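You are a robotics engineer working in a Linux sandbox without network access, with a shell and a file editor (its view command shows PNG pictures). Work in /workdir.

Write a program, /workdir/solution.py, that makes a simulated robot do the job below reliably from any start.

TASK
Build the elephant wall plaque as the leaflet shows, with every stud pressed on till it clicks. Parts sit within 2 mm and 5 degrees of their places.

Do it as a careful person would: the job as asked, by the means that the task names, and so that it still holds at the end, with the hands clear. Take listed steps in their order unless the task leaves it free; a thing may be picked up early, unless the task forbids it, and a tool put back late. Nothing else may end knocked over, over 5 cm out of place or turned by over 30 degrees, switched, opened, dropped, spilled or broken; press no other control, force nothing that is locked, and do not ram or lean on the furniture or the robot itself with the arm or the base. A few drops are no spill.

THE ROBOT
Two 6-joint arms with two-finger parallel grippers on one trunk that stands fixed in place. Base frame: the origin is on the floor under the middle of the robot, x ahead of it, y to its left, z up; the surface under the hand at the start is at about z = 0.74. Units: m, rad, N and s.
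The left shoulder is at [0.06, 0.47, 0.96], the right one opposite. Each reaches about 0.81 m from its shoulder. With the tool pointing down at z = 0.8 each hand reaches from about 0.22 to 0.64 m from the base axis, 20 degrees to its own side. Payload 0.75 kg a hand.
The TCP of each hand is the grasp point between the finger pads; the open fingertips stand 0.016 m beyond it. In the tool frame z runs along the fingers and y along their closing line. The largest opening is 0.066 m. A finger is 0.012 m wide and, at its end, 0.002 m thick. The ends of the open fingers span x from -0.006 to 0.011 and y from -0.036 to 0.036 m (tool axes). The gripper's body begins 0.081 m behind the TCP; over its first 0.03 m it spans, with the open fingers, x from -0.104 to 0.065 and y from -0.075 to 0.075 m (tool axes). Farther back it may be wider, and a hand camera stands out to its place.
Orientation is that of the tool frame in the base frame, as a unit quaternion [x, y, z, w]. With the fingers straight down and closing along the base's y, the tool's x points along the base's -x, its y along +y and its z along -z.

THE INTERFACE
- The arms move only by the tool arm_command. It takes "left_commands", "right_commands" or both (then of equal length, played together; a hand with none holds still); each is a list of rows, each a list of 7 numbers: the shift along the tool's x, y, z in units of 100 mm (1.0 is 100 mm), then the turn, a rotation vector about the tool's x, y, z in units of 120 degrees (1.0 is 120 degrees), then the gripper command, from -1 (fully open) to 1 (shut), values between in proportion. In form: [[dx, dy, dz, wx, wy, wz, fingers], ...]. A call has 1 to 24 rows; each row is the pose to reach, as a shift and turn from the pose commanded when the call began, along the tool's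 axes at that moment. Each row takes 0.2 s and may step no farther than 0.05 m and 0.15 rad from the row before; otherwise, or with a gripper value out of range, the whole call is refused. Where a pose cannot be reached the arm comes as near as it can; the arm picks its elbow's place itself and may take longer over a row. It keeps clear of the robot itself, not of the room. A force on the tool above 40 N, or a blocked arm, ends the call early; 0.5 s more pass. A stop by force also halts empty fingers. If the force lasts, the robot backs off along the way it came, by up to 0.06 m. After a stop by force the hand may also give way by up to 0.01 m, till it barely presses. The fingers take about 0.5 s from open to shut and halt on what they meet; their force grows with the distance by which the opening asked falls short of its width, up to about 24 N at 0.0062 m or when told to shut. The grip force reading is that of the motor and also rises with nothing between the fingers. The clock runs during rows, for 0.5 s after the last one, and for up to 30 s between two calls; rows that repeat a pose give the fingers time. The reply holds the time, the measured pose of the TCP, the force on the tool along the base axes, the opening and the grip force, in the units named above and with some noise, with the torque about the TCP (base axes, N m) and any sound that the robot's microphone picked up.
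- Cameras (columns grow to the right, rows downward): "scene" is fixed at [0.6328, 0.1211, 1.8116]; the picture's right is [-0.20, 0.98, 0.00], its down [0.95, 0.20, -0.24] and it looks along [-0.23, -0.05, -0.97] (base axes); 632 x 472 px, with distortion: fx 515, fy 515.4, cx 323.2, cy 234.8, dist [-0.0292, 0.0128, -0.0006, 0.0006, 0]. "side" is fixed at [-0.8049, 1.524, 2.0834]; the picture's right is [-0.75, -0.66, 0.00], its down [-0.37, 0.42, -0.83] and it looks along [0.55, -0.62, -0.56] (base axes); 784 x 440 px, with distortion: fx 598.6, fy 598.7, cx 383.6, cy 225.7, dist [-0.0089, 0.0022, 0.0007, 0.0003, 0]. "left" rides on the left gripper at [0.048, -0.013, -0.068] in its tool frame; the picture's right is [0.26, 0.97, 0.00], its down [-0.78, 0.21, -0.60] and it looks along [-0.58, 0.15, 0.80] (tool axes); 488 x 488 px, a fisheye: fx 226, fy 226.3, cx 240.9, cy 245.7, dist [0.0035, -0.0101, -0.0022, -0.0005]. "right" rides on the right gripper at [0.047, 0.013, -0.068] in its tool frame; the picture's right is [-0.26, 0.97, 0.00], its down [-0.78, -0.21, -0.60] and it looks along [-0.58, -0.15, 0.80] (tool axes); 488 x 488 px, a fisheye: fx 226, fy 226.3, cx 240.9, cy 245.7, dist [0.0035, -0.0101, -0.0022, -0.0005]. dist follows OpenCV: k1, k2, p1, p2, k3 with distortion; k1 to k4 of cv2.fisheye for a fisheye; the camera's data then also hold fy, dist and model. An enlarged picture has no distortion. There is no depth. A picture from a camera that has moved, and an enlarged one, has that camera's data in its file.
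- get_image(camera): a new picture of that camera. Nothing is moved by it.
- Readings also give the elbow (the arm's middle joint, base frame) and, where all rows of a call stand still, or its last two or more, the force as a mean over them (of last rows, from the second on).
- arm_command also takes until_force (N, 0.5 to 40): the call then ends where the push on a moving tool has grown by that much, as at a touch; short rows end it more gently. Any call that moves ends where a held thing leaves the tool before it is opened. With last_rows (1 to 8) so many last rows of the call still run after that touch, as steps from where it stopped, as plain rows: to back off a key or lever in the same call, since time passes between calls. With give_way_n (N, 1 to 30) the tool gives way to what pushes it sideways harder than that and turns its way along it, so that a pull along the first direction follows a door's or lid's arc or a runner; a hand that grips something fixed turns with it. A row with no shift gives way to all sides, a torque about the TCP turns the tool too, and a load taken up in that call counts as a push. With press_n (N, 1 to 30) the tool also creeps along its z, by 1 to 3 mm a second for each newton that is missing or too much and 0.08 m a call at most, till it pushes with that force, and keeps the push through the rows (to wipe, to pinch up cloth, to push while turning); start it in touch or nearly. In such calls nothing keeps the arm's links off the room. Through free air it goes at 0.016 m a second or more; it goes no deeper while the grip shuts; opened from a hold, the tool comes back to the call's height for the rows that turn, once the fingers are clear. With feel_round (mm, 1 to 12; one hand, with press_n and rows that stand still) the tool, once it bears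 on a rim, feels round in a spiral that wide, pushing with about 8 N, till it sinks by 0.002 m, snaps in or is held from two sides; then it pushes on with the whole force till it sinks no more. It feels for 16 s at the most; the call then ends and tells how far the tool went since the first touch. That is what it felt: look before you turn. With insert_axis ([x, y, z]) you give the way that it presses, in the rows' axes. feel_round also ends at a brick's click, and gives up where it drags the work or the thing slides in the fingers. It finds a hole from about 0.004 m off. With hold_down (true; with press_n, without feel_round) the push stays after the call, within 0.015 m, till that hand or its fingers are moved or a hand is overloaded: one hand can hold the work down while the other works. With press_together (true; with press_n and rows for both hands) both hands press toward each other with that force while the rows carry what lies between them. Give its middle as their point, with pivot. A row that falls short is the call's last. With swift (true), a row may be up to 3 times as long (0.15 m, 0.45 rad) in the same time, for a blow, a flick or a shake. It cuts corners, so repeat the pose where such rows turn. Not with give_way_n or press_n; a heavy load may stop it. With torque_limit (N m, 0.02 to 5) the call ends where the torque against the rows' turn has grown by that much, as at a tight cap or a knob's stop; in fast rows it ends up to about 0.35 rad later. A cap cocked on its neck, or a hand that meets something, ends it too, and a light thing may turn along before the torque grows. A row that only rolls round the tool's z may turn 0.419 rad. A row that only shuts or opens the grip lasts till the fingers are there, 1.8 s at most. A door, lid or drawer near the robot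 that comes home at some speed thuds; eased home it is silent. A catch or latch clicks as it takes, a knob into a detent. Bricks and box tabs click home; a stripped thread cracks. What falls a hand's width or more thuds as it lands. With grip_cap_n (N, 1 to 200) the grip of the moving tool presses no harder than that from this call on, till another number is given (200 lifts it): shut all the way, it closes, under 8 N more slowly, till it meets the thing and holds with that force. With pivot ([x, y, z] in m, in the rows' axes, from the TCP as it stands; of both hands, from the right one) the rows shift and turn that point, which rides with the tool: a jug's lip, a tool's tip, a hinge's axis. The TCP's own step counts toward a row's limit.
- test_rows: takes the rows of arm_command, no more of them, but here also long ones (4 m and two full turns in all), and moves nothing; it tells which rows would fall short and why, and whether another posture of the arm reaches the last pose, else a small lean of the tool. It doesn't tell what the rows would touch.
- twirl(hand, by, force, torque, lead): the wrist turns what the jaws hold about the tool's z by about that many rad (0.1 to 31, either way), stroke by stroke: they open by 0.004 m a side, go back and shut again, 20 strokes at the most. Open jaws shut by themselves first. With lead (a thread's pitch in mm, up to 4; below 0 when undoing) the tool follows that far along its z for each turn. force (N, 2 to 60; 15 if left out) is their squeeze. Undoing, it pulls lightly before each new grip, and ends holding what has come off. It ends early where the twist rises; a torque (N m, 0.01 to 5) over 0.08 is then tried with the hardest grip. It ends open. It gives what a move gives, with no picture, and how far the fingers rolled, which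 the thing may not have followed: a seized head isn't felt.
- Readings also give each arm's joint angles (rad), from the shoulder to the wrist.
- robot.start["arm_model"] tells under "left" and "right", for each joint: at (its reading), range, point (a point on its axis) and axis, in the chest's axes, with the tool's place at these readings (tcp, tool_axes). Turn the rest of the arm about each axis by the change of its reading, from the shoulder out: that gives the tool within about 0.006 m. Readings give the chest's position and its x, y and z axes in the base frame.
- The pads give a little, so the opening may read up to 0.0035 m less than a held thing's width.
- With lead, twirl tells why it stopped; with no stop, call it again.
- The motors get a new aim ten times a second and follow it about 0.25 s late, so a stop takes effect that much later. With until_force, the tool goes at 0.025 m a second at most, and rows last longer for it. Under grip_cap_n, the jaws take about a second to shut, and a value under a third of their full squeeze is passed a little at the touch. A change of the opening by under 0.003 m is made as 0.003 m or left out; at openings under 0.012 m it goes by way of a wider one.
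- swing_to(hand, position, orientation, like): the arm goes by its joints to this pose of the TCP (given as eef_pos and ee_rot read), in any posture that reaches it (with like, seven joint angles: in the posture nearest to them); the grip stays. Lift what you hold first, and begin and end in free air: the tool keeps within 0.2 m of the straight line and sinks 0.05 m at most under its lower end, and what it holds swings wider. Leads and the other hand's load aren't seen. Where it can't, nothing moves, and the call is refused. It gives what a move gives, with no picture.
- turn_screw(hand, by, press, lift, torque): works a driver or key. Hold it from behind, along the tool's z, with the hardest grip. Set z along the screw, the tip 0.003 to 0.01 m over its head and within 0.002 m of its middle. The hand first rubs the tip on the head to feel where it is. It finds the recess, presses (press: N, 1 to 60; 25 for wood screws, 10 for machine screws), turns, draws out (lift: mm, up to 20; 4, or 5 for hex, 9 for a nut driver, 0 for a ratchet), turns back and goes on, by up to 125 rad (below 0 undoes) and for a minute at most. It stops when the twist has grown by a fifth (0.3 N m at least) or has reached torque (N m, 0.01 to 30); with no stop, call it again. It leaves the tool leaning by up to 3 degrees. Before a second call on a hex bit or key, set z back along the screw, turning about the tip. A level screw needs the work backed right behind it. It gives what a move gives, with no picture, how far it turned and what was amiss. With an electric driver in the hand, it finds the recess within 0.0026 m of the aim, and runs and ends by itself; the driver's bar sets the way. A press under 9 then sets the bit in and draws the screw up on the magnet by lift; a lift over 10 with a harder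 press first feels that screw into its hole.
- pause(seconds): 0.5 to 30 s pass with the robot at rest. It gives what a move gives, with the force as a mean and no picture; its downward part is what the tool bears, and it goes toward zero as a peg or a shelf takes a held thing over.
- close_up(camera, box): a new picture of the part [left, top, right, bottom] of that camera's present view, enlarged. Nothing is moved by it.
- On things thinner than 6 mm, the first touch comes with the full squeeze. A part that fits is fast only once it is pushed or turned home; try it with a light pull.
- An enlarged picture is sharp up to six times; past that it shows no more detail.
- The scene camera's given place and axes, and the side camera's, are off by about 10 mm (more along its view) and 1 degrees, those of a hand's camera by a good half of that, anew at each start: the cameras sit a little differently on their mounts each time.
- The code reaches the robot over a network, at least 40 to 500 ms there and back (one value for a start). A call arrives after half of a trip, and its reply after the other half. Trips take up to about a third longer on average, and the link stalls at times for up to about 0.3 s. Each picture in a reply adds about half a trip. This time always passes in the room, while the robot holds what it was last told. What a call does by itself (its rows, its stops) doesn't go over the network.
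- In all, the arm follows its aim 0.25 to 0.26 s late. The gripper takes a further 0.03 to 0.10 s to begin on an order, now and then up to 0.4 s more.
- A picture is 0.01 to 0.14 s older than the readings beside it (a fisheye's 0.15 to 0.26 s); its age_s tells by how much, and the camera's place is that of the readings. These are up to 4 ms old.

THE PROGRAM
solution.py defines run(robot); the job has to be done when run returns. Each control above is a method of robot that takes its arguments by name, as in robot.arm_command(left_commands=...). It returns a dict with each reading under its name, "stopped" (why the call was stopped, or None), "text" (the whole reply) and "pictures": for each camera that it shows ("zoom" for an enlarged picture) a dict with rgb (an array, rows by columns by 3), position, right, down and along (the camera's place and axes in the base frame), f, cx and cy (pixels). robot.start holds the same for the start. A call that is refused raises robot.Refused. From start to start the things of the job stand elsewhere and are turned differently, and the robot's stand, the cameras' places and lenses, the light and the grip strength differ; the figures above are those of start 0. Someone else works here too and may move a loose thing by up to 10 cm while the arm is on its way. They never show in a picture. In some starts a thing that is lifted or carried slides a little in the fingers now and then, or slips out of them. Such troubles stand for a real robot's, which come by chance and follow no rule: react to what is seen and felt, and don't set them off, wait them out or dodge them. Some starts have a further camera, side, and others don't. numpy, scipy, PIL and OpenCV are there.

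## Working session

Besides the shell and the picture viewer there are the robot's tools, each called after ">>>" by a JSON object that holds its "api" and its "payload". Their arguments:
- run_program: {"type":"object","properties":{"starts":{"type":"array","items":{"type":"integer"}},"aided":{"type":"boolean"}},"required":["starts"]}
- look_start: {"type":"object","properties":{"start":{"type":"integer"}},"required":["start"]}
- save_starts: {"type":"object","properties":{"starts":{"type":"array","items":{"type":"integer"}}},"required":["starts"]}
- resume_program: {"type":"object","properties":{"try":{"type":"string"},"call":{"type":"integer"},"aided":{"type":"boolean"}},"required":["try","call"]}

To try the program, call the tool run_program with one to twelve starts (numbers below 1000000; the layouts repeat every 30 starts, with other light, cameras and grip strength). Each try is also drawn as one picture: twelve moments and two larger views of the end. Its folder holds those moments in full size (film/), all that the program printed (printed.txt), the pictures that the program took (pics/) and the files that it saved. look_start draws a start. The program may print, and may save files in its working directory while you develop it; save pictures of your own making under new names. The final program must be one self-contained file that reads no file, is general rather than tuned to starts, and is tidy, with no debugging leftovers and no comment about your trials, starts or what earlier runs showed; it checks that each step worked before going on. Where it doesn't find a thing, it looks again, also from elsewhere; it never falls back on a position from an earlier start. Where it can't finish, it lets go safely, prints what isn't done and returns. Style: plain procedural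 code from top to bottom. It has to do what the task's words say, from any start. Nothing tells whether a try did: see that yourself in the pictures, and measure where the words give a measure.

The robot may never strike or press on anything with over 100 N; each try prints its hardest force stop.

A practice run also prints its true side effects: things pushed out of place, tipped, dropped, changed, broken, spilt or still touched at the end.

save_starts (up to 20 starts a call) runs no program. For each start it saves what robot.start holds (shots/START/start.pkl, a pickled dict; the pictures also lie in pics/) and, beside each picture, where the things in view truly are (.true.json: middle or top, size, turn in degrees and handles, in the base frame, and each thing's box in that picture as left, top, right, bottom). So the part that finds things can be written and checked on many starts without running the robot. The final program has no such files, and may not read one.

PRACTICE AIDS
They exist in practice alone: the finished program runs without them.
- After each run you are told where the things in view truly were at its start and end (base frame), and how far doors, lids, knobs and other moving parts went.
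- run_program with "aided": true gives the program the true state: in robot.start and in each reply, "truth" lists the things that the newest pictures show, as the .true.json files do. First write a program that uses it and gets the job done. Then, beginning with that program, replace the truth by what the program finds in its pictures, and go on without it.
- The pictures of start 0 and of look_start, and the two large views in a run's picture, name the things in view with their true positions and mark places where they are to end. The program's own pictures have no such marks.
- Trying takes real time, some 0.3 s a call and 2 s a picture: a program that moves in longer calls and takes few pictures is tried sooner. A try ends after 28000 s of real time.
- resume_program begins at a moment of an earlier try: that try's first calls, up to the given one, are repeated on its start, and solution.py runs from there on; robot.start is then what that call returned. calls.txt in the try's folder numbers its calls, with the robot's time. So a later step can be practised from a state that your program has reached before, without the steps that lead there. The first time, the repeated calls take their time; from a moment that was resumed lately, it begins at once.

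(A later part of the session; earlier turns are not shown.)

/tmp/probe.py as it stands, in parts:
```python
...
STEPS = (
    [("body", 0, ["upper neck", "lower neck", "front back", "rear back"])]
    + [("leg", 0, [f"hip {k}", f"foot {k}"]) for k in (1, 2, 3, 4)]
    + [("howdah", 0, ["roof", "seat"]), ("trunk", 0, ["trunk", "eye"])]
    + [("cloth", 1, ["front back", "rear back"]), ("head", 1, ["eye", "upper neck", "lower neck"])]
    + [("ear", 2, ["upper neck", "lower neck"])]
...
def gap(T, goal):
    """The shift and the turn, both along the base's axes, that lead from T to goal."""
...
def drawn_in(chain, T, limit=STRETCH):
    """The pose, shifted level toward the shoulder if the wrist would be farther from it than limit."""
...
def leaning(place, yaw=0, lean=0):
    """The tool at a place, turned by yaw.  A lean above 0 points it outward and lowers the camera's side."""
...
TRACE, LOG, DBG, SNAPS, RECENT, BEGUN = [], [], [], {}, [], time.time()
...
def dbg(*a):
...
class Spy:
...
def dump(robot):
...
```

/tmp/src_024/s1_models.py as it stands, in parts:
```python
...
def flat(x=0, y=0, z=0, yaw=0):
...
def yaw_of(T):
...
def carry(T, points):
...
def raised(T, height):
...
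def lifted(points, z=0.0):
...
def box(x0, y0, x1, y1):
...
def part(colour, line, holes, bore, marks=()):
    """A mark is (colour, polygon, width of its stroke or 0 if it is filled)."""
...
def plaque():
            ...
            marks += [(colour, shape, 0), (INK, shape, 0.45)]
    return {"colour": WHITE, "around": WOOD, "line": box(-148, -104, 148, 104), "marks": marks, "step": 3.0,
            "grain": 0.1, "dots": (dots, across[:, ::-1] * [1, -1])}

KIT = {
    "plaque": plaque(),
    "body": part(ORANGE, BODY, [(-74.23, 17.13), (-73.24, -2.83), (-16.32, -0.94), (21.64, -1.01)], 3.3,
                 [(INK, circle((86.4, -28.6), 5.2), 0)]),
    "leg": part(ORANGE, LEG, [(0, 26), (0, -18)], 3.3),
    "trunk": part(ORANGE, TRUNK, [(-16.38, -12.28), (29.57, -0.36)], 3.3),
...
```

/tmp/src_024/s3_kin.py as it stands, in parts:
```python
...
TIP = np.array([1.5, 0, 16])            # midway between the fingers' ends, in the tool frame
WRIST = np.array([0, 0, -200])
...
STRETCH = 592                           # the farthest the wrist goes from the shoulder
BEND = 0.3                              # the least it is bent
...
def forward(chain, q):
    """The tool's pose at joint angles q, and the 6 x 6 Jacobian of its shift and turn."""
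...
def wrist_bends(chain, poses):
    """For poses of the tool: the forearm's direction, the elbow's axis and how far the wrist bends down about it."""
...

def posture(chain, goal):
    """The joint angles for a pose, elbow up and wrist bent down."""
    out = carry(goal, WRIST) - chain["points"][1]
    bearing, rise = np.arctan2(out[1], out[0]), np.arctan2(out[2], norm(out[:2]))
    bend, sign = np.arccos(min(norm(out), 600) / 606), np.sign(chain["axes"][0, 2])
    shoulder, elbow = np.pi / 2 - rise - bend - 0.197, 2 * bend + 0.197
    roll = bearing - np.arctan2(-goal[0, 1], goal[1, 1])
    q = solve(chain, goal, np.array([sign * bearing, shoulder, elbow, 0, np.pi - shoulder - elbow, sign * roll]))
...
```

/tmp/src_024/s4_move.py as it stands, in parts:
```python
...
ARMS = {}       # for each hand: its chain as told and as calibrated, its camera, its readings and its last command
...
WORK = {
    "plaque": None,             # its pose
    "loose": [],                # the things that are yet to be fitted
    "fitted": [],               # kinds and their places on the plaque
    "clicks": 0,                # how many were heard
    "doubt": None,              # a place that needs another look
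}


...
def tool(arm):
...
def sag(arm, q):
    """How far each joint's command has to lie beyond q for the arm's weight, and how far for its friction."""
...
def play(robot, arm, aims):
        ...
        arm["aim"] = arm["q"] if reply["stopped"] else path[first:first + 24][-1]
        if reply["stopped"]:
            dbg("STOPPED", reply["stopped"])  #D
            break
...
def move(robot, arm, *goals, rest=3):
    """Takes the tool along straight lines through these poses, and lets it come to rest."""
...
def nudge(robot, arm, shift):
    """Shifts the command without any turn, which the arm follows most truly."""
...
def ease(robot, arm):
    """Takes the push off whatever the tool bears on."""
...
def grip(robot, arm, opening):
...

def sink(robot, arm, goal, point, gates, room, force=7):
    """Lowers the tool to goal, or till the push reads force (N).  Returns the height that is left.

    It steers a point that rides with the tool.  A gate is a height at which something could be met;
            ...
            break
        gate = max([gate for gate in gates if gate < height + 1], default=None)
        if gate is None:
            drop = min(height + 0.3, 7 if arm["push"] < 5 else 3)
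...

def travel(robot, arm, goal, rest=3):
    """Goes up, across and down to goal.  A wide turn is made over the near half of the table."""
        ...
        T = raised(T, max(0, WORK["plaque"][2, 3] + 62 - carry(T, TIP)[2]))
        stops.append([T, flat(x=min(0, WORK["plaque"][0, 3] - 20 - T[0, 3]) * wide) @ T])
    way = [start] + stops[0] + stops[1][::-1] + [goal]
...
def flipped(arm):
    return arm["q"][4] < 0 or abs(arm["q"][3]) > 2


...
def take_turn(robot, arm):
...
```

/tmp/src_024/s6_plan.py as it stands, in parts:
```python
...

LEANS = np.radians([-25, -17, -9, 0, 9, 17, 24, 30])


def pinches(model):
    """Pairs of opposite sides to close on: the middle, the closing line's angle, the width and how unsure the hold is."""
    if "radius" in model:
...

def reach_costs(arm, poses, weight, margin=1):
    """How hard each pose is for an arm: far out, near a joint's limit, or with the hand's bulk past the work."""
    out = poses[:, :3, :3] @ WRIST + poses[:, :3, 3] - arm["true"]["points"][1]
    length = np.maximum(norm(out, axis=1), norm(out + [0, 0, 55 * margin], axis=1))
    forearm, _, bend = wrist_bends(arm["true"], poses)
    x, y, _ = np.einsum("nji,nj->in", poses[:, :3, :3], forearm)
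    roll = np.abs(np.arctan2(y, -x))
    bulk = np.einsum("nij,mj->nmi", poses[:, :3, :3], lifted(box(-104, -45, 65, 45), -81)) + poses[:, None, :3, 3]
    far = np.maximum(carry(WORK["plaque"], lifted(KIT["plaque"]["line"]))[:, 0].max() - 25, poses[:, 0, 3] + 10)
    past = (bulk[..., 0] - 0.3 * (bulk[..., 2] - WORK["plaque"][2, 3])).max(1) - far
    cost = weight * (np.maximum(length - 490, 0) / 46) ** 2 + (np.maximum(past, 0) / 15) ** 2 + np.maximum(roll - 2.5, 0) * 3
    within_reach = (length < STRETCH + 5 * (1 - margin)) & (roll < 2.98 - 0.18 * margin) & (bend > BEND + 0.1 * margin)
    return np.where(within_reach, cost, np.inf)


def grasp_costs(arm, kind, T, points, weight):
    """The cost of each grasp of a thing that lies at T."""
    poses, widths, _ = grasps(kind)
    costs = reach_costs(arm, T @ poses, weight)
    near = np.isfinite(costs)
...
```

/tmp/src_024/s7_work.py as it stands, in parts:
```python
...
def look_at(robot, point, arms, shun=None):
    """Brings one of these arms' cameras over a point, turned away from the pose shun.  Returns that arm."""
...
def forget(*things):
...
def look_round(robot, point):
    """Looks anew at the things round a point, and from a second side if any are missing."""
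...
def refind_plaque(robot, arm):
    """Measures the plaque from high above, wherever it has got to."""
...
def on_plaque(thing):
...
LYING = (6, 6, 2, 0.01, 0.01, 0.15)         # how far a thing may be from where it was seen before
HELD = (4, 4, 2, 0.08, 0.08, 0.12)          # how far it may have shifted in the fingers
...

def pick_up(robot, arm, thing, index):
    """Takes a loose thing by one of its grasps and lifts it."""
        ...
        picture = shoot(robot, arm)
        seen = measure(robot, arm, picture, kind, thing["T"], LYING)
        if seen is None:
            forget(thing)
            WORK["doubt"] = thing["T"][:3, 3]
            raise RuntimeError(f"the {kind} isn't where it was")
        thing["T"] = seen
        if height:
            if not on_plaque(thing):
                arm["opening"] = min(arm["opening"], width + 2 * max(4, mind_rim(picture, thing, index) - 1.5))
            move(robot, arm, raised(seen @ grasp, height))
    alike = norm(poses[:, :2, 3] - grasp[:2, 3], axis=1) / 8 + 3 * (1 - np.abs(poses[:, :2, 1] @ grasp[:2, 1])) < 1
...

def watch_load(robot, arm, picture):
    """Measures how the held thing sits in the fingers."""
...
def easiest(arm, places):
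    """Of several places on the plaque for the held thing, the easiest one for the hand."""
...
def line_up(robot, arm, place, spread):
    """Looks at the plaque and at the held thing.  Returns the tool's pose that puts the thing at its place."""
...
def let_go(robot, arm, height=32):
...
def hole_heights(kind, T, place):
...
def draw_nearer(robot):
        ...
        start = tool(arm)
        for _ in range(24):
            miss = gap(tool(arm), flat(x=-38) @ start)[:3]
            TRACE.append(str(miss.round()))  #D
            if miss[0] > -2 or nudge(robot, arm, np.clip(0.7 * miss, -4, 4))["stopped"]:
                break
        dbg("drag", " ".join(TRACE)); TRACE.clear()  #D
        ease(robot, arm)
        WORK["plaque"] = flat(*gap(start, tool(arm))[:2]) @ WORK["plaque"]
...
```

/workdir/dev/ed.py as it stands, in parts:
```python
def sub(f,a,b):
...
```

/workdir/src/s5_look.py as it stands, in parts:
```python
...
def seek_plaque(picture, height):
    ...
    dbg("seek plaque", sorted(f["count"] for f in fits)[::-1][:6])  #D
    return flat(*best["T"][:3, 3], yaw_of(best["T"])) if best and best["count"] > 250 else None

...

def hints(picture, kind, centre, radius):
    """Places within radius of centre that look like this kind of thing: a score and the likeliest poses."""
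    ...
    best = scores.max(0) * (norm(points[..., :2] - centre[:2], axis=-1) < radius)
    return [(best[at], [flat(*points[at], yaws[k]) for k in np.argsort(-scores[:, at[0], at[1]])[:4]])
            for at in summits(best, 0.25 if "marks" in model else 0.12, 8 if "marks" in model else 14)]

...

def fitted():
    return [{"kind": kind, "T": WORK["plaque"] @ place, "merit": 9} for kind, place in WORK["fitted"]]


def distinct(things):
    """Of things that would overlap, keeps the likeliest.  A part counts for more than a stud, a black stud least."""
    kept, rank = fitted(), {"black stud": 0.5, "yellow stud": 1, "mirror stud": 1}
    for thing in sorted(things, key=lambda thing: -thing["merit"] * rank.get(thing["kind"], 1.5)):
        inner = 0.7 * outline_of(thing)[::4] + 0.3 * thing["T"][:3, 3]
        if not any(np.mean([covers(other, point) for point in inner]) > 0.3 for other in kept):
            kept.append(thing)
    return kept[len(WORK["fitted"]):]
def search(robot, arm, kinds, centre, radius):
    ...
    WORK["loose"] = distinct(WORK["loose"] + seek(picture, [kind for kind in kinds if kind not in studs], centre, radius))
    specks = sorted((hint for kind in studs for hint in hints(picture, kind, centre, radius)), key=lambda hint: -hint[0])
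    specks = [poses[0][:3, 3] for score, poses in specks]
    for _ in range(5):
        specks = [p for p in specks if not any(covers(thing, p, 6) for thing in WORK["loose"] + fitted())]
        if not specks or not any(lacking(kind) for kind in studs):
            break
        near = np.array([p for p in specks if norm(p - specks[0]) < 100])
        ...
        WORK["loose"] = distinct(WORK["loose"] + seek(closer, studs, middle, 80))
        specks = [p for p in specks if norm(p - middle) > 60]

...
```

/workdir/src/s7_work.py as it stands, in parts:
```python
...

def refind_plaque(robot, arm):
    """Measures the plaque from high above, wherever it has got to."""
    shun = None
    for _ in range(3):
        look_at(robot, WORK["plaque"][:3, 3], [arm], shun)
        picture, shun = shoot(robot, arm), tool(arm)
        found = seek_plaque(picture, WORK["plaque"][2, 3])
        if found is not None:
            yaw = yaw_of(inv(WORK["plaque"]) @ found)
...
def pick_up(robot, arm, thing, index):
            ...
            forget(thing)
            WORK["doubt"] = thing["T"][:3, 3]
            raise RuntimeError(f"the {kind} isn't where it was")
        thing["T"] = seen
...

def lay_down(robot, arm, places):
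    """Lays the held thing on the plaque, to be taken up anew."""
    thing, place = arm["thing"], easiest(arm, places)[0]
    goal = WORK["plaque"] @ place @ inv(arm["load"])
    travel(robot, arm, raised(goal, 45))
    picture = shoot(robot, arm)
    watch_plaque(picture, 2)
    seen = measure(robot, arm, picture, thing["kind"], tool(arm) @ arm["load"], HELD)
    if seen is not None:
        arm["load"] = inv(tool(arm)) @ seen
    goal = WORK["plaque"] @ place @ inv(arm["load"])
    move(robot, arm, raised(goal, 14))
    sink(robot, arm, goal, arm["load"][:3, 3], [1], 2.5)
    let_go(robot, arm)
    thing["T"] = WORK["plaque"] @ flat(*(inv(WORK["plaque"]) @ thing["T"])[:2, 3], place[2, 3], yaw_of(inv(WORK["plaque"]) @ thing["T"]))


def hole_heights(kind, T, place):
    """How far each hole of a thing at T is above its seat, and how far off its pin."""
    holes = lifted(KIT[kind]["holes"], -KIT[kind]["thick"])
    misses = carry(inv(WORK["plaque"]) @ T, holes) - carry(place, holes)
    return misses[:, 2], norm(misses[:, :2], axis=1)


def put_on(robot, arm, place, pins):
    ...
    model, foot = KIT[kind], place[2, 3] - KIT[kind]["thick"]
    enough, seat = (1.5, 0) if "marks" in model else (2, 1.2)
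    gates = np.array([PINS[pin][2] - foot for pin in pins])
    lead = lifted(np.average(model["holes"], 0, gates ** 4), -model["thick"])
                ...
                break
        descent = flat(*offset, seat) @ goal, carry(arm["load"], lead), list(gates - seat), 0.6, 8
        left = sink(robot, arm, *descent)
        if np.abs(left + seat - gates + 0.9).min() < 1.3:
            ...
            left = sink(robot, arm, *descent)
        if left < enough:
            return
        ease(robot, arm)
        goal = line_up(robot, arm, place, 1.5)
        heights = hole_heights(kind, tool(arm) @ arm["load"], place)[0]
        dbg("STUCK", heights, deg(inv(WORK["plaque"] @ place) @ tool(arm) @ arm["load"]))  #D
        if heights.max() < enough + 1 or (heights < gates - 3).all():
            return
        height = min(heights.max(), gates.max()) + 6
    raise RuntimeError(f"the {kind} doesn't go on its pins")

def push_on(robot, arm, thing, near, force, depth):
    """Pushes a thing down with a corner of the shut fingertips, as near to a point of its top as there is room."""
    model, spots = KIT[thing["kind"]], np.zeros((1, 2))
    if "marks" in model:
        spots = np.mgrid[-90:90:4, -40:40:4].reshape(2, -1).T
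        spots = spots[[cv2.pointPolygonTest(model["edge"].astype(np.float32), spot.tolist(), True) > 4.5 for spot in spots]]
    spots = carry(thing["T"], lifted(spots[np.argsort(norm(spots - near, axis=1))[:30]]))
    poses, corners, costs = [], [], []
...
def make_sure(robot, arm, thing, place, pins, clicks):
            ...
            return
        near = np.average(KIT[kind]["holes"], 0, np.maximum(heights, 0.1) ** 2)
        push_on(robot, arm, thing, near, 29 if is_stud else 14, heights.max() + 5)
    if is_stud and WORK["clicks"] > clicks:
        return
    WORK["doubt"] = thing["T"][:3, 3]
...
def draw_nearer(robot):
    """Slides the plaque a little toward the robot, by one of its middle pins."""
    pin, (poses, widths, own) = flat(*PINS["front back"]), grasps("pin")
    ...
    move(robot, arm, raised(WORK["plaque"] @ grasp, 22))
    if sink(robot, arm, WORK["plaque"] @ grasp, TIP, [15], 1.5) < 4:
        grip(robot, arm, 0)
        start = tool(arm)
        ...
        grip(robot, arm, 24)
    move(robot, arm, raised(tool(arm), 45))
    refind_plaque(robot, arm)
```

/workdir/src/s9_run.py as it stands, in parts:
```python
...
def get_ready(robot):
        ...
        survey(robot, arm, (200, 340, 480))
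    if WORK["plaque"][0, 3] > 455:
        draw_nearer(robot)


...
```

```bash
cd /workdir/dev && cat > e_.py <<'E'
from ed import *
sub('s5_look.py','if best and best["count"] > 250 else None','if best and best["count"] > 400 else None')
# --- out of reach
sub('s4_move.py','''        if reply["stopped"]:
            dbg("STOPPED"''','''        if any("out of reach" in key for key in reply):
            arm["aim"], reply = arm["q"] + sag(arm, arm["q"])[0], dict(reply, stopped="it is out of reach")
        if reply["stopped"]:
            dbg("STOPPED"''')
sub('s4_move.py','flat(x=min(0, WORK["plaque"][0, 3] - 20 - T[0, 3]) * wide) @ T','flat(x=(np.clip(T[0, 3], 285, WORK["plaque"][0, 3] - 20) - T[0, 3]) * wide) @ T')
sub('s4_move.py','''def sink(robot, arm, goal, point, gates, room, force=7):
    """Lowers the tool to goal, or till the push reads force (N).  Returns the height that is left.
''','''def sink(robot, arm, goal, point, gates, room, force=7, skid=np.inf):
    """Lowers the tool to goal, or till the push reads force (N) or makes it skid.  Returns the height that is left.
''')
sub('s4_move.py','''            break
        gate = max(''','''            break
        if arm["push"] > 5.5 and norm(miss) > skid and height < max(gates):
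            break
        gate = max(''')
sub('s4_move.py','''    return arm["q"][4] < 0 or abs(arm["q"][3]) > 2
''','''    return arm["q"][4] < 0 or abs(arm["q"][3]) > 2 or tool(arm)[2, 2] > -0.4
''')
sub('s4_move.py','''    "doubt": None,              # a place that needs another look
''','''    "doubt": None,              # a place that needs another look
    "tried": [],                # places where the held thing couldn't be laid down
''')
fun('s6_plan.py','reach_costs','''
def reach_costs(arm, poses, weight, margin=1):
    """How hard each pose is for an arm: far out, near a joint's limit or the robot's stand, or past the work."""
    out = poses[:, :3, :3] @ WRIST + poses[:, :3, 3] - arm["true"]["points"][1]
    length = np.maximum(norm(out, axis=1), norm(out + [0, 0, 55 * margin], axis=1))
    forearm, _, bend = wrist_bends(arm["true"], poses)
    x, y, _ = np.einsum("nji,nj->in", poses[:, :3, :3], forearm)
    roll = np.abs(np.arctan2(y, -x))
    shoulder = upper_arm(out) + arm["true"]["at"][1] - arm["told"]["at"][1]
    hull, bulk = (np.einsum("nij,mj->nmi", poses[:, :3, :3], points) + poses[:, None, :3, 3] for points in (HULL, BULK))
    clear = (hull[..., ::2] - STAND).max(2).min(1)
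    far = np.maximum(carry(WORK["plaque"], lifted(KIT["plaque"]["line"]))[:, 0].max() - 25, poses[:, 0, 3] + 10)
    past = (bulk[..., 0] - 0.3 * (bulk[..., 2] - WORK["plaque"][2, 3])).max(1) - far
    cost = (weight * (np.maximum(length - 490, 0) / 46) ** 2 + (np.maximum(past, 0) / 15) ** 2
            + (np.maximum(28 - clear, 0) / 6) ** 2 + np.maximum(roll - 2.5, 0) * 3)
    within_reach = ((length < STRETCH + 5 * (1 - margin)) & (roll < 2.98 - 0.18 * margin) & (bend > BEND + 0.1 * margin)
                    & (shoulder < arm["told"]["range"][1, 1] - 0.02 * margin) & (clear > -8))
    return np.where(within_reach, cost, np.inf)
''')
sub('s6_plan.py','''LEANS = np.radians([-25, -17, -9, 0, 9, 17, 24, 30])
''','''LEANS = np.radians([-25, -17, -9, 0, 9, 17, 24, 30])
BULK = lifted(box(-104, -45, 65, 45), -81)      # the corners of the gripper's body, in the tool frame
HULL = np.array([(x, side * y, z) for x, y, z in ((-3, 42, 8), (-90, 8, -113), (28, 28, -91)) for side in (1, -1)])
STAND = np.array([200, 880])                    # the robot keeps the hull ahead of this x or above this z
''')
sub('s3_kin.py','''def posture(chain, goal):''','''def upper_arm(out):
    """The shoulder's angle that puts the wrist at out from it, with the elbow up."""
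    rise = np.arctan2(out[..., 2], norm(out[..., :2], axis=-1))
    return np.pi / 2 - 0.197 - rise - np.arccos(np.minimum(norm(out, axis=-1), 600) / 606)


def posture(chain, goal):''')
sub('s3_kin.py','''    bearing, rise = np.arctan2(out[1], out[0]), np.arctan2(out[2], norm(out[:2]))
    bend, sign = np.arccos(min(norm(out), 600) / 606), np.sign(chain["axes"][0, 2])
    shoulder, elbow = np.pi / 2 - rise - bend - 0.197, 2 * bend + 0.197
''','''    bearing, sign = np.arctan2(out[1], out[0]), np.sign(chain["axes"][0, 2])
    shoulder, elbow = upper_arm(out), 2 * np.arccos(min(norm(out), 600) / 606) + 0.197
''')
# --- things lying on the plaque or its parts
sub('s1_models.py','''"marks": marks, "step": 3.0,
            "grain": 0.1,''','''"marks": marks, "step": 3.0,
            "edge": box(-148, -104, 148, 104), "grain": 0.1,''')
sub('s5_look.py','''    return [(best[at], [flat(*points[at], yaws[k]) for k in np.argsort(-scores[:, at[0], at[1]])[:4]])
''','''    return [(best[at], [flat(*rested(picture, kind, points[at]), yaws[k]) for k in np.argsort(-scores[:, at[0], at[1]])[:4]])
''')
sub('s5_look.py','''def hints(picture, kind, centre, radius):''','''def rested(picture, kind, point):
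    """Slides a point along the line of sight to where a thing's top would be if it lay on the plaque or a part."""
    eye = picture["pose"][:3, 3]
    for ground in fitted()[::-1] + [{"kind": "plaque", "T": WORK["plaque"]}]:
        top = eye + (point - eye) * (ground["T"][2, 3] + KIT[kind]["thick"] - eye[2]) / (point[2] - eye[2])
        if "marks" in KIT[ground["kind"]] and covers(ground, top):
            return top
    return point


def hints(picture, kind, centre, radius):''')
sub('s5_look.py','''        if not any(np.mean([covers(other, point) for point in inner]) > 0.3 for other in kept):
''','''        others = [other for other in kept if not bears(other, thing["T"][:3, 3])]
        if not any(np.mean([covers(other, point) for point in inner]) > 0.3 for other in others):
''')
sub('s5_look.py','''def fitted():
    return [{"kind": kind, "T": WORK["plaque"] @ place, "merit": 9} for kind, place in WORK["fitted"]]
''','''def fitted():
    return [{"kind": kind, "T": WORK["plaque"] @ place, "merit": 9} for kind, place in WORK["fitted"]]


def bears(thing, top):
    """Whether this is a fitted part on which something with its top at that point could lie."""
    return thing["merit"] == 9 and "marks" in KIT[thing["kind"]] and top[2] > thing["T"][2, 3] + 6
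''')
sub('s5_look.py','''    specks = sorted((hint for kind in studs for hint in hints(picture, kind, centre, radius)), key=lambda hint: -hint[0])
    specks = [poses[0][:3, 3] for score, poses in specks]
    for _ in range(5):
        specks = [p for p in specks if not any(covers(thing, p, 6) for thing in WORK["loose"] + fitted())]
''','''    specks = sorted((hint for kind in studs for hint in hints(picture, kind, centre, radius)), key=lambda hint: -hint[0])
    specks = [poses[0][:3, 3] for score, poses in specks]
    specks.sort(key=lambda p: p[2] > WORK["plaque"][2, 3] + 15)
    for _ in range(6):
        specks = [p for p in specks if not any(covers(thing, p, 6) and not bears(thing, p) for thing in WORK["loose"] + fitted())]
''')
sub('s5_look.py','specks = [p for p in specks if norm(p - middle) > 60]','specks = [p for p in specks if norm((p - middle)[:2]) > 60]')
# --- work
sub('s7_work.py','''    shun = None
    for _ in range(3):
        look_at(robot, WORK["plaque"][:3, 3], [arm], shun)
''','''    shun = None
    if arm["thing"] is None:
        grip(robot, arm, 66)
    for _ in range(3):
        look_at(robot, WORK["plaque"][:3, 3], [arm], shun)
''')
fun('s7_work.py','lay_down','''
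def lay_down(robot, arm, places):
    """Lays the held thing on the plaque, to be taken up anew, or else back where it was taken."""
    thing = arm["thing"]
    places = [place for place in places if all(norm(place[:2, 3] - spot) > 25 for spot in WORK["tried"])]
    place, cost = easiest(arm, places) if places else (None, np.inf)
    if not np.isfinite(cost):
        place = inv(WORK["plaque"]) @ thing["T"]
    WORK["tried"].append(place[:2, 3])
    travel(robot, arm, raised(WORK["plaque"] @ place @ inv(arm["load"]), 45))
    picture = shoot(robot, arm)
    watch_plaque(picture, 2)
    seen = measure(robot, arm, picture, thing["kind"], tool(arm) @ arm["load"], HELD)
    if seen is not None:
        arm["load"] = inv(tool(arm)) @ seen
    goal = WORK["plaque"] @ place @ inv(arm["load"])
    move(robot, arm, raised(goal, 14))
    if sink(robot, arm, goal, arm["load"][:3, 3], [1], 2.5) > 5 and len(WORK["tried"]) < 4:
        raise RuntimeError(f"the {thing['kind']} can't be laid down there")
    WORK["tried"].clear()
    let_go(robot, arm)
    thing["T"] = flat(*thing["T"][:2, 3], (WORK["plaque"] @ place)[2, 3], yaw_of(thing["T"]))
''')
sub('s7_work.py','''list(gates - seat), 0.6, 8
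''','''list(gates - seat), 0.6, 8, skid
''')
sub('s7_work.py','''    enough, seat = (1.5, 0) if "marks" in model else (2, 1.2)
''','''    enough, seat, skid = (1.5, 0, np.inf) if "marks" in model else (2, 1.2, 1.4)
''')
sub('s7_work.py','''        if left < enough:
            return
        ease(robot, arm)
        goal = line_up(robot, arm, place, 1.5)
        heights = hole_heights(kind, tool(arm) @ arm["load"], place)[0]
''','''        if left < enough and hole_heights(kind, tool(arm) @ arm["load"], place)[1].max() < skid + 0.6:
            return
        ease(robot, arm)
        goal = line_up(robot, arm, place, 1.5)
        heights, misses = hole_heights(kind, tool(arm) @ arm["load"], place)
''')
sub('s7_work.py','''        if heights.max() < enough + 1 or (heights < gates - 3).all():
''','''        if (heights.max() < enough + 1 or (heights < gates - 3).all()) and misses.max() < skid:
''')
sub('s7_work.py','''        height = min(heights.max(), gates.max()) + 6
''','''        height = gates.max() + 6 if "radius" in model else min(heights.max(), gates.max()) + 6
''')
sub('s7_work.py','''    model, spots = KIT[thing["kind"]], np.zeros((1, 2))
    if "marks" in model:
        spots = np.mgrid[-90:90:4, -40:40:4].reshape(2, -1).T
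        spots = spots[[cv2.pointPolygonTest(model["edge"].astype(np.float32), spot.tolist(), True) > 4.5 for spot in spots]]
''','''    model = KIT[thing["kind"]]
    if "marks" in model:
        spots = np.mgrid[-90:90:4, -40:40:4].reshape(2, -1).T
        spots = spots[[cv2.pointPolygonTest(model["edge"].astype(np.float32), spot.tolist(), True) > 4.5 for spot in spots]]
    else:
        spots = near[None] / max(1, norm(near) / (model["radius"] - 3))
''')
sub('s7_work.py','''        near = np.average(KIT[kind]["holes"], 0, np.maximum(heights, 0.1) ** 2)
''','''        near = np.average(KIT[kind]["holes"], 0, np.maximum(heights, 0.1) ** 2)
        if is_stud:
            near = carry(inv(seen) @ WORK["plaque"], place[:3, 3] + [0, 0, heights[0]])[:2]
''')
sub('s7_work.py','''    WORK["doubt"] = thing["T"][:3, 3]
    raise RuntimeError(f"the {kind} doesn't sit at its place")''','''    WORK["doubt"] = thing["T"][:3, 3] if seen is None else None
    raise RuntimeError(f"the {kind} doesn't sit at its place")''')
sub('s7_work.py','''        refind_plaque(robot, arm)
        travel(robot, arm, raised(WORK["plaque"] @ grasp, 45))
    move(robot, arm, raised(WORK["plaque"] @ grasp, 22))
''','''        refind_plaque(robot, arm)
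        return
    move(robot, arm, raised(WORK["plaque"] @ grasp, 22))
''')
sub('s7_work.py','''    """Slides the plaque a little toward the robot, by one of its middle pins."""''','''    """Slides the plaque a little toward the robot, by one of its middle pins.  Says whether it could."""''')
sub('s7_work.py','''        refind_plaque(robot, arm)
        return
''','''        refind_plaque(robot, arm)
        return False
''')
sub('s7_work.py','''    if sink(robot, arm, WORK["plaque"] @ grasp, TIP, [15], 1.5) < 4:
        grip''','''    down = sink(robot, arm, WORK["plaque"] @ grasp, TIP, [15], 1.5) < 4
    if down:
        grip''')
sub('s7_work.py','''    move(robot, arm, raised(tool(arm), 45))
    refind_plaque(robot, arm)''','''    move(robot, arm, raised(tool(arm), 45))
    refind_plaque(robot, arm)
    return down''')
sub('s9_run.py','''    if WORK["plaque"][0, 3] > 455:
        draw_nearer(robot)
''','''    for _ in range(3):
        if WORK["plaque"][0, 3] < 455 or draw_nearer(robot):
            break
''')
E
python e_.py && cat > b5.py <<'E'
from util import *
for run,k,h in (('024_start4',317,'right'),('024_start6',738,'right'),('024_start6',761,'right'),('024_start6',804,'right'),('024_start6',1248,'left'),('024_start6',1388,'right'),('024_start8',417,'right'),('024_start8',447,'right')):
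    L=loadlog(run); arm=ARMS[h]; q=L[k]['q'][h][0]
    out=[]
    for ch in ('true','told'):
        T=forward(arm[ch],q)[0]; out.append((carry(T,HULL)[:,::2]-STAND).max(1).min())
    T=forward(arm['true'],q)[0]
    print(run,k,np.round(out),reach_costs(arm,T[None],0.3),'q2',q[1].round(3),(upper_arm(carry(T,WRIST)-arm['true']['points'][1])+arm['true']['at'][1]-arm['told']['at'][1]).round(3))
E
python b5.py; time python d2.py 38 | cut -c1-200
```

```text
024_start4 317 [  9. -14.] [10.1] q2 0.422 0.401
024_start6 738 [-2. -2.] [25.36] q2 1.02 1.009
024_start6 761 [-7. -6.] [33.68] q2 0.89 0.877
024_start6 804 [9. 7.] [inf] q2 1.22 1.209
024_start6 1248 [ 3. 11.] [17.75] q2 0.788 0.775
024_start6 1388 [10.  9.] [9.07] q2 0.75 0.735
024_start8 417 [-26. -23.] [inf] q2 0.435 0.419
024_start8 447 [-23. -22.] [inf] q2 0.447 0.431
0 [400. 108.] 2s L-17:1 R-9L-17:0 R-9L-17:0 R9:5 R0:3 R-25L-25:1 L0:0 L-25:3 L0:1 L-17:1 R0L-17:0 R-25:2 R-25:1 R-17:0 R-9L-17:0 R0L-17:0 R-17L-17:1 R-25:5 R-25:2 R0L-17:0
1 [391. 117.] 3s L0:0 R9L-17:0 R-9L0:0 R-9L0:0 R-9L0:0 R-17L0:0 L9:1 L-17:1 L0:2 L-25L-9:0 R-9L-17:0 R-9L-9:0 R-9L-9:0 R-9L-9:0 R-25:1 R-25:3 R-17L-9:0 R-17L-9:0 R-17L-9:0 R-25:2
2 [352.  57.] 1s L-9:2 R-9L0:1 R9:2 R0:1 R0:0 R-17:3 L0:0 L-17:2 L0:1 L-9:2 R-25:1 R-17:0 R-9:0 R0:0 R0L-17:1 R-25:4 R-25:2 R-25:1 R-17:1 R-9L9:0
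3 [397.  86.] 2s L-17:1 R9L-9:0 R0L9:1 R0:4 R0:2 R-17L-25:1 L0:0 L-25:1 L0:1 L-25:2 R-25:4 R-25:2 R-25:1 R-9:0 R0L-17:0 R0L-17:0 R-25:4 R-25:3 R-25:1 R0L-17:0
4 [435. 103.] 3s L-9:1 R-9L-17:1 R-9L-17:1 R-9L-17:1 R9:3 R-25L-25:2 L0:0 L30:6 L0:1 L-17:1 R-9L-17:1 R-25:3 R-25:1 R-25:1 R-9L-17:1 R-9L-17:1 R-9L-25:1 R-9L-17:1 R-25:4 R-9L-17:1
5 [432. 121.] 2s L-9:1 R-17L0:1 R-9L9:1 R-17:4 R9:4 R-25L-25:2 L0:0 L30L-17:0 L-9:1 L-25:2 R-9L-17:1 R-25:3 R-25:2 R-25:1 R-17L-17:1 R-9L-17:1 R-17L-25:1 R-17L-17:1 R-17L-25:1 R-9L-17:1
6 [371. 124.] 2s L-9:1 R-9L0:0 R0L0:0 R-9L0:0 R0:3 R-17L-17:1 L0:0 L0:1 L0:1 L-25:1 R-9L0:0 R-25:4 R-25:1 R-17:1 L30:5 R-9L0:0 R-25:4 R-25:4 R-25:2 R-9L0:0
7 [438. 110.] 3s L-9:1 R-9L-9:0 R-9L0:0 R-9L0:0 R-9L0:0 R-25L-9:0 L-9:5 L30:6 L-25:2 L-25:1 R-9L-9:0 R-9L0:0 R-9L0:0 R-9L0:0 R-9L-25:2 R-9L-25:1 R-25:2 R-9L-9:0 R-25:5 R-9L-25:1
8 [400. 100.] 2s L-9:2 R-9L0:0 R-9L0:0 R9:4 R0:3 R-17L-25:1 L0:0 L-25:1 L0:1 L-17:3 R-25:5 R-25:2 R-25:1 R-17:0 R0L-17:1 R0L-17:1 R-9L-25:1 R-25:4 R-25:2 R0L-17:1
9 [360. 166.] 3s L-25:54 L-9:3 R-17L-9:0 R-17L-9:0 R-17L0:1 R-25L0:0 L0:0 L-25:1 L0:1 L0:0 R-17L0:0 R-17L0:0 R-17L0:0 R-17L0:0 L-25:2 L-25:2 R-25:3 R-17L0:0 R-17L0:0 R-17L0:0
10 [404.   6.] 0s L-9:3 R-9:5 R-9:2 R0:1 R0:0 R-17:2 L9:1 L-25:4 L-17:2 L-25:2 R-25:1 R-17:0 R-9:0 R0:0 R-17L-17:0 R-25:3 R-25:1 R-25:1 R-17:0 R-25:5
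11 [352.  55.] 1s L-9:2 R0L0:0 R0:4 R0:1 R0:0 R-17:5 L0:0 L-9:3 L0:1 L-17:4 R-25:1 R-17:0 R-9:0 R0:0 R-9L-9:0 R-25:4 R-25:2 R-25:1 R-17:1 R-9L-9:0
12 [386.  53.] 1s L-9:2 R17:1 R9:2 R0R-25:1 R0R-25:2 R-9L-17:0 L0:0 L-25:3 L0:1 L0:2 R-17:0 R-17:1 R-25:1 R-25:1 R-25:1 R-25:3 R0L-9:0 R-25:3 R-25:3 R-25:5
13 [423. 124.] 2s L-9:1 R-17L0:0 R-17L0:0 R-9L-17:1 R-9:3 R-25L-25:1 L0:0 L-25:1 L0:1 L-17:1 R-9L-17:1 R-25:3 R-25:2 R-25:1 R-9L-17:1 R-9L-17:1 R-17L-25:1 R-9L-17:1 R-25:5 R-9L-17:1
14 [390. 177.] 3s L9:17 R-17L-9:1 R-17L-9:0 R-17L-9:0 R-17L-9:0 R-17L0:0 L0:0 L-25:1 L0:1 L-9:0 R9L-9:0 R9L0:0 R9L0:0 R9L0:0 R-25:2 L-25:3 R-17L0:0 R-17L0:0 R-17L0:0 R-25:4
15 [400.  81.] 3s L-9:1 R0L-25:1 R0L-17:1 R0L-9:0 R-9L0:0 R-17L0:0 L-17:2 L-25:4 L-17:2 L9:3 R-9L-25:1 R-9L-17:0 R-9L-9:0 R-9L-9:0 R-17:0 R-25:1 R-25:4 R-25:5 R-9L-9:0 R-25:1
16 [463.  37.] 2s L-25:2 R-25:1 R-17:3 R0R-25:5 R0R-25:12 R-25L-25:2 L0:0 L-25:2 L-17:1 L-25:2 R-25:1 R-25:1 R-25:2 R-25:5 R-25:1 R-25:4 R0L-25:1 R0L-25:1 R0L-25:3 R-25:5
17 [435.  67.] 1s L-17:1 R-9L9:1 R-17:4 R-9:2 R9:1 R-25L-25:4 L0:0 L-25:1 L9:1 L-25:1 R-25:3 R-25:1 R-17:1 R-17:0 R-25L-9:0 R-25L-17:0 R0L-25:3 R-25:4 R-25:2 R-25L-9:0
18 [431.  57.] 3s L-17:1 R-9L-25:2 R-9L-25:1 R0L-17:1 R0L-17:0 R-25L-9:0 L0R-17:1 L30:8 L-25:3 L-25:1 R-25:5 R0L-25:1 R-17L-17:1 R-17L-9:0 R-17:0 R-25:1 R-25:3 R-25:5 R-17L-9:0 R-25:1
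19 [366. 116.] 2s XXX R0L0:0 R0L0:0 R0L0:0 R0:3 R-25L-9:1 L0:0 L-25:1 L0:1 L-9:0 R0L0:0 R-25:3 R-25:1 R-17:0 L-25:2 R0L0:0 R-25:4 R-25:4 R-25:2 R0L0:0
real	0m40.903s
user	0m40.963s
sys	0m0.092s
```

```bash
cd /workdir/dev && cat > b6.py <<'E'
from util import *
for s in range(20):
    tr=truth(s); print(s,[(t['name'].split()[-1],np.round(np.array(t['centre'][:2])*1000).astype(int).tolist(),round(t['yaw'])) for t in tr if t['centre'][0]<0.29])
E
python b6.py; python - <<'E'
import cv2,numpy as np
ims=[cv2.imread(f'/workdir/shots/{s}/pics/000_scene.png') for s in (19,9)]
cv2.imwrite('/tmp/a.png',np.hstack(ims))
E
```

```text
0 [('body', [272, 463], -84)]
1 []
2 [('body', [270, 413], -89)]
3 []
4 []
5 []
6 [('body', [281, 449], -92)]
7 []
8 [('body', [277, 415], -81), ('leg', [280, -140], -84), ('leg', [286, -195], -84)]
9 [('body', [222, 518], -95), ('leg', [229, -84], -84), ('leg', [235, -140], -84), ('leg', [242, -195], -84), ('leg', [248, -251], -84)]
10 []
11 [('body', [270, 403], -88), ('leg', [282, -210], 98)]
12 [('body', [275, 405], -86)]
13 []
14 [('body', [245, 490], -90), ('leg', [262, -91], -86), ('leg', [266, -147], -86), ('leg', [270, -203], -86), ('leg', [274, -259], -86)]
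15 [('body', [276, 411], -89)]
16 []
17 []
18 []
19 [('body', [218, 461], -95), ('leg', [263, -115], -96), ('leg', [258, -171], -96), ('leg', [252, -227], -96), ('leg', [247, -282], -96)]
```

View /tmp/a.png

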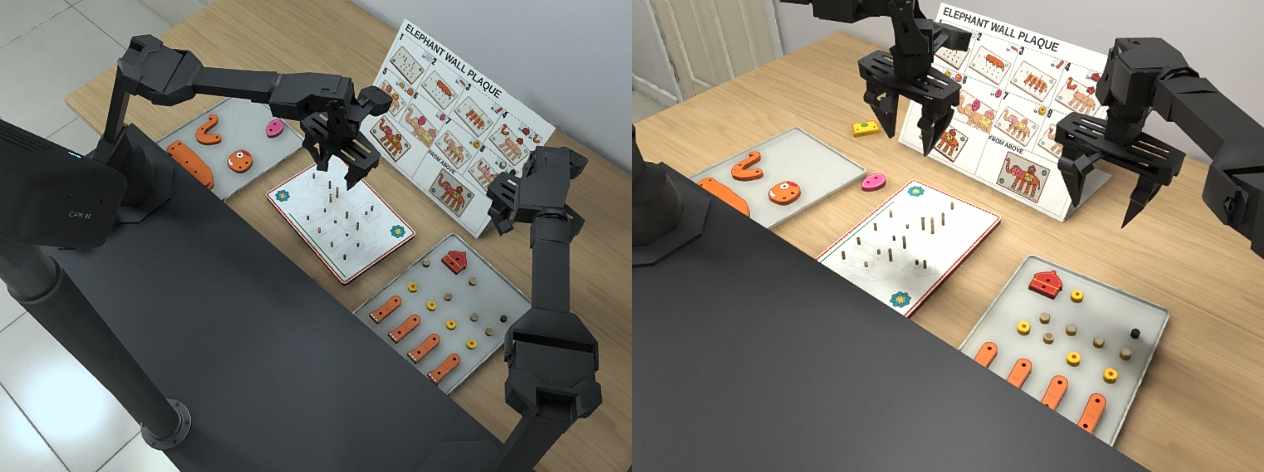

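```bash
cd /workdir/dev && cat > e_.py <<'E'
from ed import *
sub('s4_move.py','''def travel(robot, arm, goal, rest=3):''','''def drag(robot, arm, distance):
    """Moves the tool level along x in small steps, with whatever it bears on."""
    goal = flat(distance, 0, -0.3) @ tool(arm)
    for _ in range(24):
        miss = gap(tool(arm), goal)[:3]
        TRACE.append("%s%.0f" % (miss.round(), arm["push"]))  #D
        if miss[0] * np.sign(distance) < 2 or nudge(robot, arm, np.clip(0.7 * miss, -4, 4))["stopped"]:
            break
    dbg("drag", " ".join(TRACE)); TRACE.clear()  #D


def travel(robot, arm, goal, rest=3):''')
sub('s7_work.py','''        for _ in range(24):
            miss = gap(tool(arm), flat(x=-38) @ start)[:3]
            TRACE.append(str(miss.round()))  #D
            if miss[0] > -2 or nudge(robot, arm, np.clip(0.7 * miss, -4, 4))["stopped"]:
                break
        dbg("drag", " ".join(TRACE)); TRACE.clear()  #D
''','''        drag(robot, arm, -38)
''')
sub('s7_work.py','''def watch_load(robot, arm, picture):''','''def pull_out(robot, thing):
    """Pulls a part away from the robot's stand with a fingertip in its middle hole, and a little back for room."""
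    holes, corner = KIT[thing["kind"]]["holes"], TIP + [-4, 0, 0]
    hole, hook = lifted(holes[norm(holes, axis=1).argmin()]), leaning((-1, 0, 0), 0, LEANS[0]) @ flat(*-corner)
    arm = ARMS["left" if thing["T"][1, 3] > 0 else "right"]
    take_turn(robot, arm)
    arm["opening"] = 66
    travel(robot, arm, raised(flat(*carry(thing["T"], hole)) @ hook, 35))
    find_again(robot, arm, shoot(robot, arm), thing)
    goal, arm["opening"] = flat(*carry(thing["T"], hole)) @ hook, 0
    WORK["doubt"] = thing["T"][:3, 3]
    move(robot, arm, raised(goal, 12))
    sink(robot, arm, raised(goal, -4), corner, [5], 1, 6.5)
    drag(robot, arm, np.clip(282 - thing["T"][0, 3], 30, 60))
    drag(robot, arm, -12)
    ease(robot, arm)
    move(robot, arm, raised(tool(arm), 45))
    forget(*[other for other in WORK["loose"] if norm(other["T"][:2, 3] - thing["T"][:2, 3]) < 150])
    WORK["doubt"] = None
    look_round(robot, thing["T"][:3, 3] + [80, 0, 0])


def watch_load(robot, arm, picture):''')
sub('s7_work.py','''        seen = measure(robot, arm, picture, kind, thing["T"], LYING)
        if seen is None:
            forget(thing)
            WORK["doubt"] = thing["T"][:3, 3]
            raise RuntimeError(f"the {kind} isn't where it was")
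        thing["T"] = seen
        if height:''','''        find_again(robot, arm, picture, thing)
        if height:''')
sub('s7_work.py','''            move(robot, arm, raised(seen @ grasp, height))''','''            move(robot, arm, raised(thing["T"] @ grasp, height))''')
sub('s7_work.py','''def pick_up(robot, arm, thing, index):''','''def find_again(robot, arm, picture, thing):
    """Measures a loose thing from close by."""
    seen = measure(robot, arm, picture, thing["kind"], thing["T"], LYING)
    if seen is None:
        forget(thing)
        WORK["doubt"] = thing["T"][:3, 3]
        raise RuntimeError(f"the {thing['kind']} isn't where it was")
    thing["T"] = seen


def pick_up(robot, arm, thing, index):''')
sub('s7_work.py','''    if not np.isfinite(cost):
        WORK["doubt"] = thing["T"][:3, 3]
        raise RuntimeError(f"no hand''','''    if cost > 8 and thing["T"][0, 3] < 265 and "marks" in KIT[kind] and not on_plaque(thing):
        pull_out(robot, thing)
        return False
    if not np.isfinite(cost):
        WORK["doubt"] = thing["T"][:3, 3]
        raise RuntimeError(f"no hand''')
sub('s6_plan.py','''    clear = (hull[..., ::2] - STAND).max(2).min(1)
''','''    q = posture(arm["true"], drawn_in(arm["true"], leaning(poses[:, :3, 3].mean(0))))
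    told = carry(forward(arm["told"], q)[0] @ inv(forward(arm["true"], q)[0]), hull)
    clear = (np.minimum(hull, told)[..., ::2] - STAND).max(2).min(1)
''')
E
python e_.py; cat > part.py <<'E'
job = run
def run(robot):
    robot = Spy(robot)
    del STEPS[3:]
    STEPS.extend([]) 
    try:
        job(robot)
    except BaseException as e:
        import traceback; print(traceback.format_exc()[-600:])
    finally:
        dump(robot)
E
cd ..; sh dev/mk.sh part.py
```

```text
(no output)
```

>>> {"api": "run_program", "payload": {"starts": [19,9,14], "aided": true}}

```text
start 19: the program ran to its end; ended at 481 s after 340 calls; force stops 0; side effects: none; picture: runs/028_start19/film.png
truly, at the start (base frame, m): elephant plaque middle [0.366, 0.116, 0.765], turned -99.0 degrees; elephant body middle [0.218, 0.461, 0.75], turned -95.0 degrees; elephant trunk middle [0.323, 0.514, 0.75], turned -95.0 degrees; red howdah middle [0.456, -0.152, 0.75], turned -96.0 degrees; elephant head middle [0.312, 0.39, 0.75], turned -95.0 degrees; saddle cloth middle [0.54, 0.42, 0.745], turned 59.0 degrees; elephant ear middle [0.438, 0.403, 0.75], turned -75.0 degrees; elephant leg middle [0.263, -0.115, 0.75], turned -96.0 degrees; elephant leg middle [0.258, -0.171, 0.75], turned -96.0 degrees; elephant leg middle [0.252, -0.227, 0.75], turned -96.0 degrees; elephant leg middle [0.247, -0.282, 0.75], turned -96.0 degrees; mirror stud middle [0.403, -0.108, 0.75], turned -126.0 degrees; mirror stud middle [0.373, -0.192, 0.75], turned 146.0 degrees; mirror stud middle [0.438, -0.208, 0.75], turned -43.0 degrees; mirror stud middle [0.373, -0.26, 0.75], turned -96.0 degrees; mirror stud middle [0.369, -0.302, 0.75], turned -96.0 degrees
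truly, at the end (base frame, m): elephant plaque middle [0.362, 0.127, 0.765], turned -101.0 degrees; elephant body middle [0.36, 0.089, 0.758], turned -101.0 degrees; elephant trunk middle [0.354, 0.514, 0.75], turned -92.0 degrees; red howdah middle [0.456, -0.152, 0.75], turned -96.0 degrees; elephant head middle [0.315, 0.388, 0.75], turned -95.0 degrees; saddle cloth middle [0.54, 0.42, 0.745], turned 59.0 degrees; elephant ear middle [0.439, 0.403, 0.75], turned -75.0 degrees; elephant leg middle [0.321, 0.165, 0.758], turned -109.0 degrees; elephant leg middle [0.313, 0.125, 0.758], turned -103.0 degrees; elephant leg middle [0.252, -0.227, 0.75], turned -96.0 degrees; elephant leg middle [0.247, -0.282, 0.75], turned -96.0 degrees; mirror stud middle [0.403, -0.108, 0.75], turned -126.0 degrees; mirror stud middle [0.373, -0.192, 0.75], turned 146.0 degrees; mirror stud middle [0.438, -0.208, 0.75], turned -43.0 degrees; mirror stud middle [0.373, -0.26, 0.75], turned -96.0 degrees; mirror stud middle [0.369, -0.302, 0.75], turned -96.0 degrees
Trying again: the body has slipped.
The plaque is built.

start 9: the program ran to its end; ended at 378 s after 243 calls; force stops 0; side effects: none; picture: runs/028_start9/film.png
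truly, at the start (base frame, m): elephant plaque middle [0.36, 0.166, 0.765], turned -177.0 degrees; elephant body middle [0.222, 0.518, 0.75], turned -95.0 degrees; elephant trunk middle [0.327, 0.57, 0.75], turned -95.0 degrees; red howdah middle [0.425, -0.08, 0.75], turned -84.0 degrees; elephant head middle [0.315, 0.447, 0.75], turned -95.0 degrees; saddle cloth middle [0.585, 0.493, 0.745], turned -34.0 degrees; elephant ear middle [0.45, 0.338, 0.745], turned -99.0 degrees; elephant leg middle [0.229, -0.084, 0.75], turned -84.0 degrees; elephant leg middle [0.235, -0.14, 0.75], turned -84.0 degrees; elephant leg middle [0.242, -0.195, 0.75], turned -84.0 degrees; elephant leg middle [0.248, -0.251, 0.75], turned -84.0 degrees; mirror stud middle [0.328, -0.14, 0.75], turned -160.0 degrees; mirror stud middle [0.357, -0.116, 0.75], turned -84.0 degrees; mirror stud middle [0.362, -0.159, 0.75], turned -84.0 degrees; mirror stud middle [0.367, -0.203, 0.75], turned -84.0 degrees; mirror stud middle [0.371, -0.245, 0.75], turned -84.0 degrees
truly, at the end (base frame, m): elephant plaque middle [0.304, 0.085, 0.765], turned -177.0 degrees; elephant body middle [0.267, 0.077, 0.758], turned -177.0 degrees; elephant trunk middle [0.357, 0.569, 0.75], turned -91.0 degrees; red howdah middle [0.425, -0.08, 0.75], turned -84.0 degrees; elephant head middle [0.317, 0.446, 0.75], turned -96.0 degrees; saddle cloth middle [0.585, 0.493, 0.745], turned -34.0 degrees; elephant ear middle [0.45, 0.338, 0.745], turned -99.0 degrees; elephant leg middle [0.29, 0.132, 0.758], turned -179.0 degrees; elephant leg middle [0.331, 0.133, 0.758], turned 174.0 degrees; elephant leg middle [0.242, -0.195, 0.75], turned -84.0 degrees; elephant leg middle [0.248, -0.251, 0.75], turned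 -84.0 degrees; mirror stud middle [0.328, -0.14, 0.75], turned -160.0 degrees; mirror stud middle [0.357, -0.116, 0.75], turned -84.0 degrees; mirror stud middle [0.362, -0.159, 0.75], turned -84.0 degrees; mirror stud middle [0.367, -0.203, 0.75], turned -84.0 degrees; mirror stud middle [0.371, -0.245, 0.75], turned -84.0 degrees
The plaque is built.

start 14: the program ran to its end; ended at 491 s after 304 calls; force stops 0; side effects: none; picture: runs/028_start14/film.png
truly, at the start (base frame, m): elephant plaque middle [0.39, 0.177, 0.765], turned 81.0 degrees; elephant body middle [0.245, 0.49, 0.75], turned -90.0 degrees; elephant trunk middle [0.345, 0.552, 0.75], turned -90.0 degrees; red howdah middle [0.458, -0.095, 0.75], turned -86.0 degrees; elephant head middle [0.345, 0.428, 0.75], turned -90.0 degrees; saddle cloth middle [0.588, 0.431, 0.745], turned 29.0 degrees; elephant ear middle [0.447, 0.464, 0.75], turned -124.0 degrees; elephant leg middle [0.262, -0.091, 0.75], turned -86.0 degrees; elephant leg middle [0.266, -0.147, 0.75], turned -86.0 degrees; elephant leg middle [0.27, -0.203, 0.75], turned -86.0 degrees; elephant leg middle [0.274, -0.259, 0.75], turned -86.0 degrees; mirror stud middle [0.434, -0.149, 0.75], turned 148.0 degrees; mirror stud middle [0.353, -0.136, 0.75], turned -91.0 degrees; mirror stud middle [0.391, -0.172, 0.75], turned -86.0 degrees; mirror stud middle [0.394, -0.216, 0.75], turned -86.0 degrees; mirror stud middle [0.397, -0.257, 0.75], turned -86.0 degrees
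truly, at the end (base frame, m): elephant plaque middle [0.386, 0.18, 0.765], turned 82.0 degrees; elephant body middle [0.386, 0.219, 0.758], turned 81.0 degrees; elephant trunk middle [0.347, 0.552, 0.75], turned -90.0 degrees; red howdah middle [0.458, -0.095, 0.75], turned -86.0 degrees; elephant head middle [0.345, 0.428, 0.75], turned -90.0 degrees; saddle cloth middle [0.588, 0.431, 0.745], turned 29.0 degrees; elephant ear middle [0.447, 0.464, 0.75], turned -124.0 degrees; elephant leg middle [0.428, 0.144, 0.758], turned 73.0 degrees; elephant leg middle [0.435, 0.185, 0.758], turned 79.0 degrees; elephant leg middle [0.27, -0.203, 0.75], turned -86.0 degrees; elephant leg middle [0.274, -0.259, 0.75], turned -86.0 degrees; mirror stud middle [0.434, -0.149, 0.75], turned 148.0 degrees; mirror stud middle [0.353, -0.136, 0.75], turned -91.0 degrees; mirror stud middle [0.391, -0.172, 0.75], turned -86.0 degrees; mirror stud middle [0.394, -0.216, 0.75], turned -86.0 degrees; mirror stud middle [0.397, -0.257, 0.75], turned -86.0 degrees
Trying again: the body isn't where it was.
Trying again: the fingers don't get down beside the body.
Trying again: the leg isn't where it was.
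The plaque is built.
```

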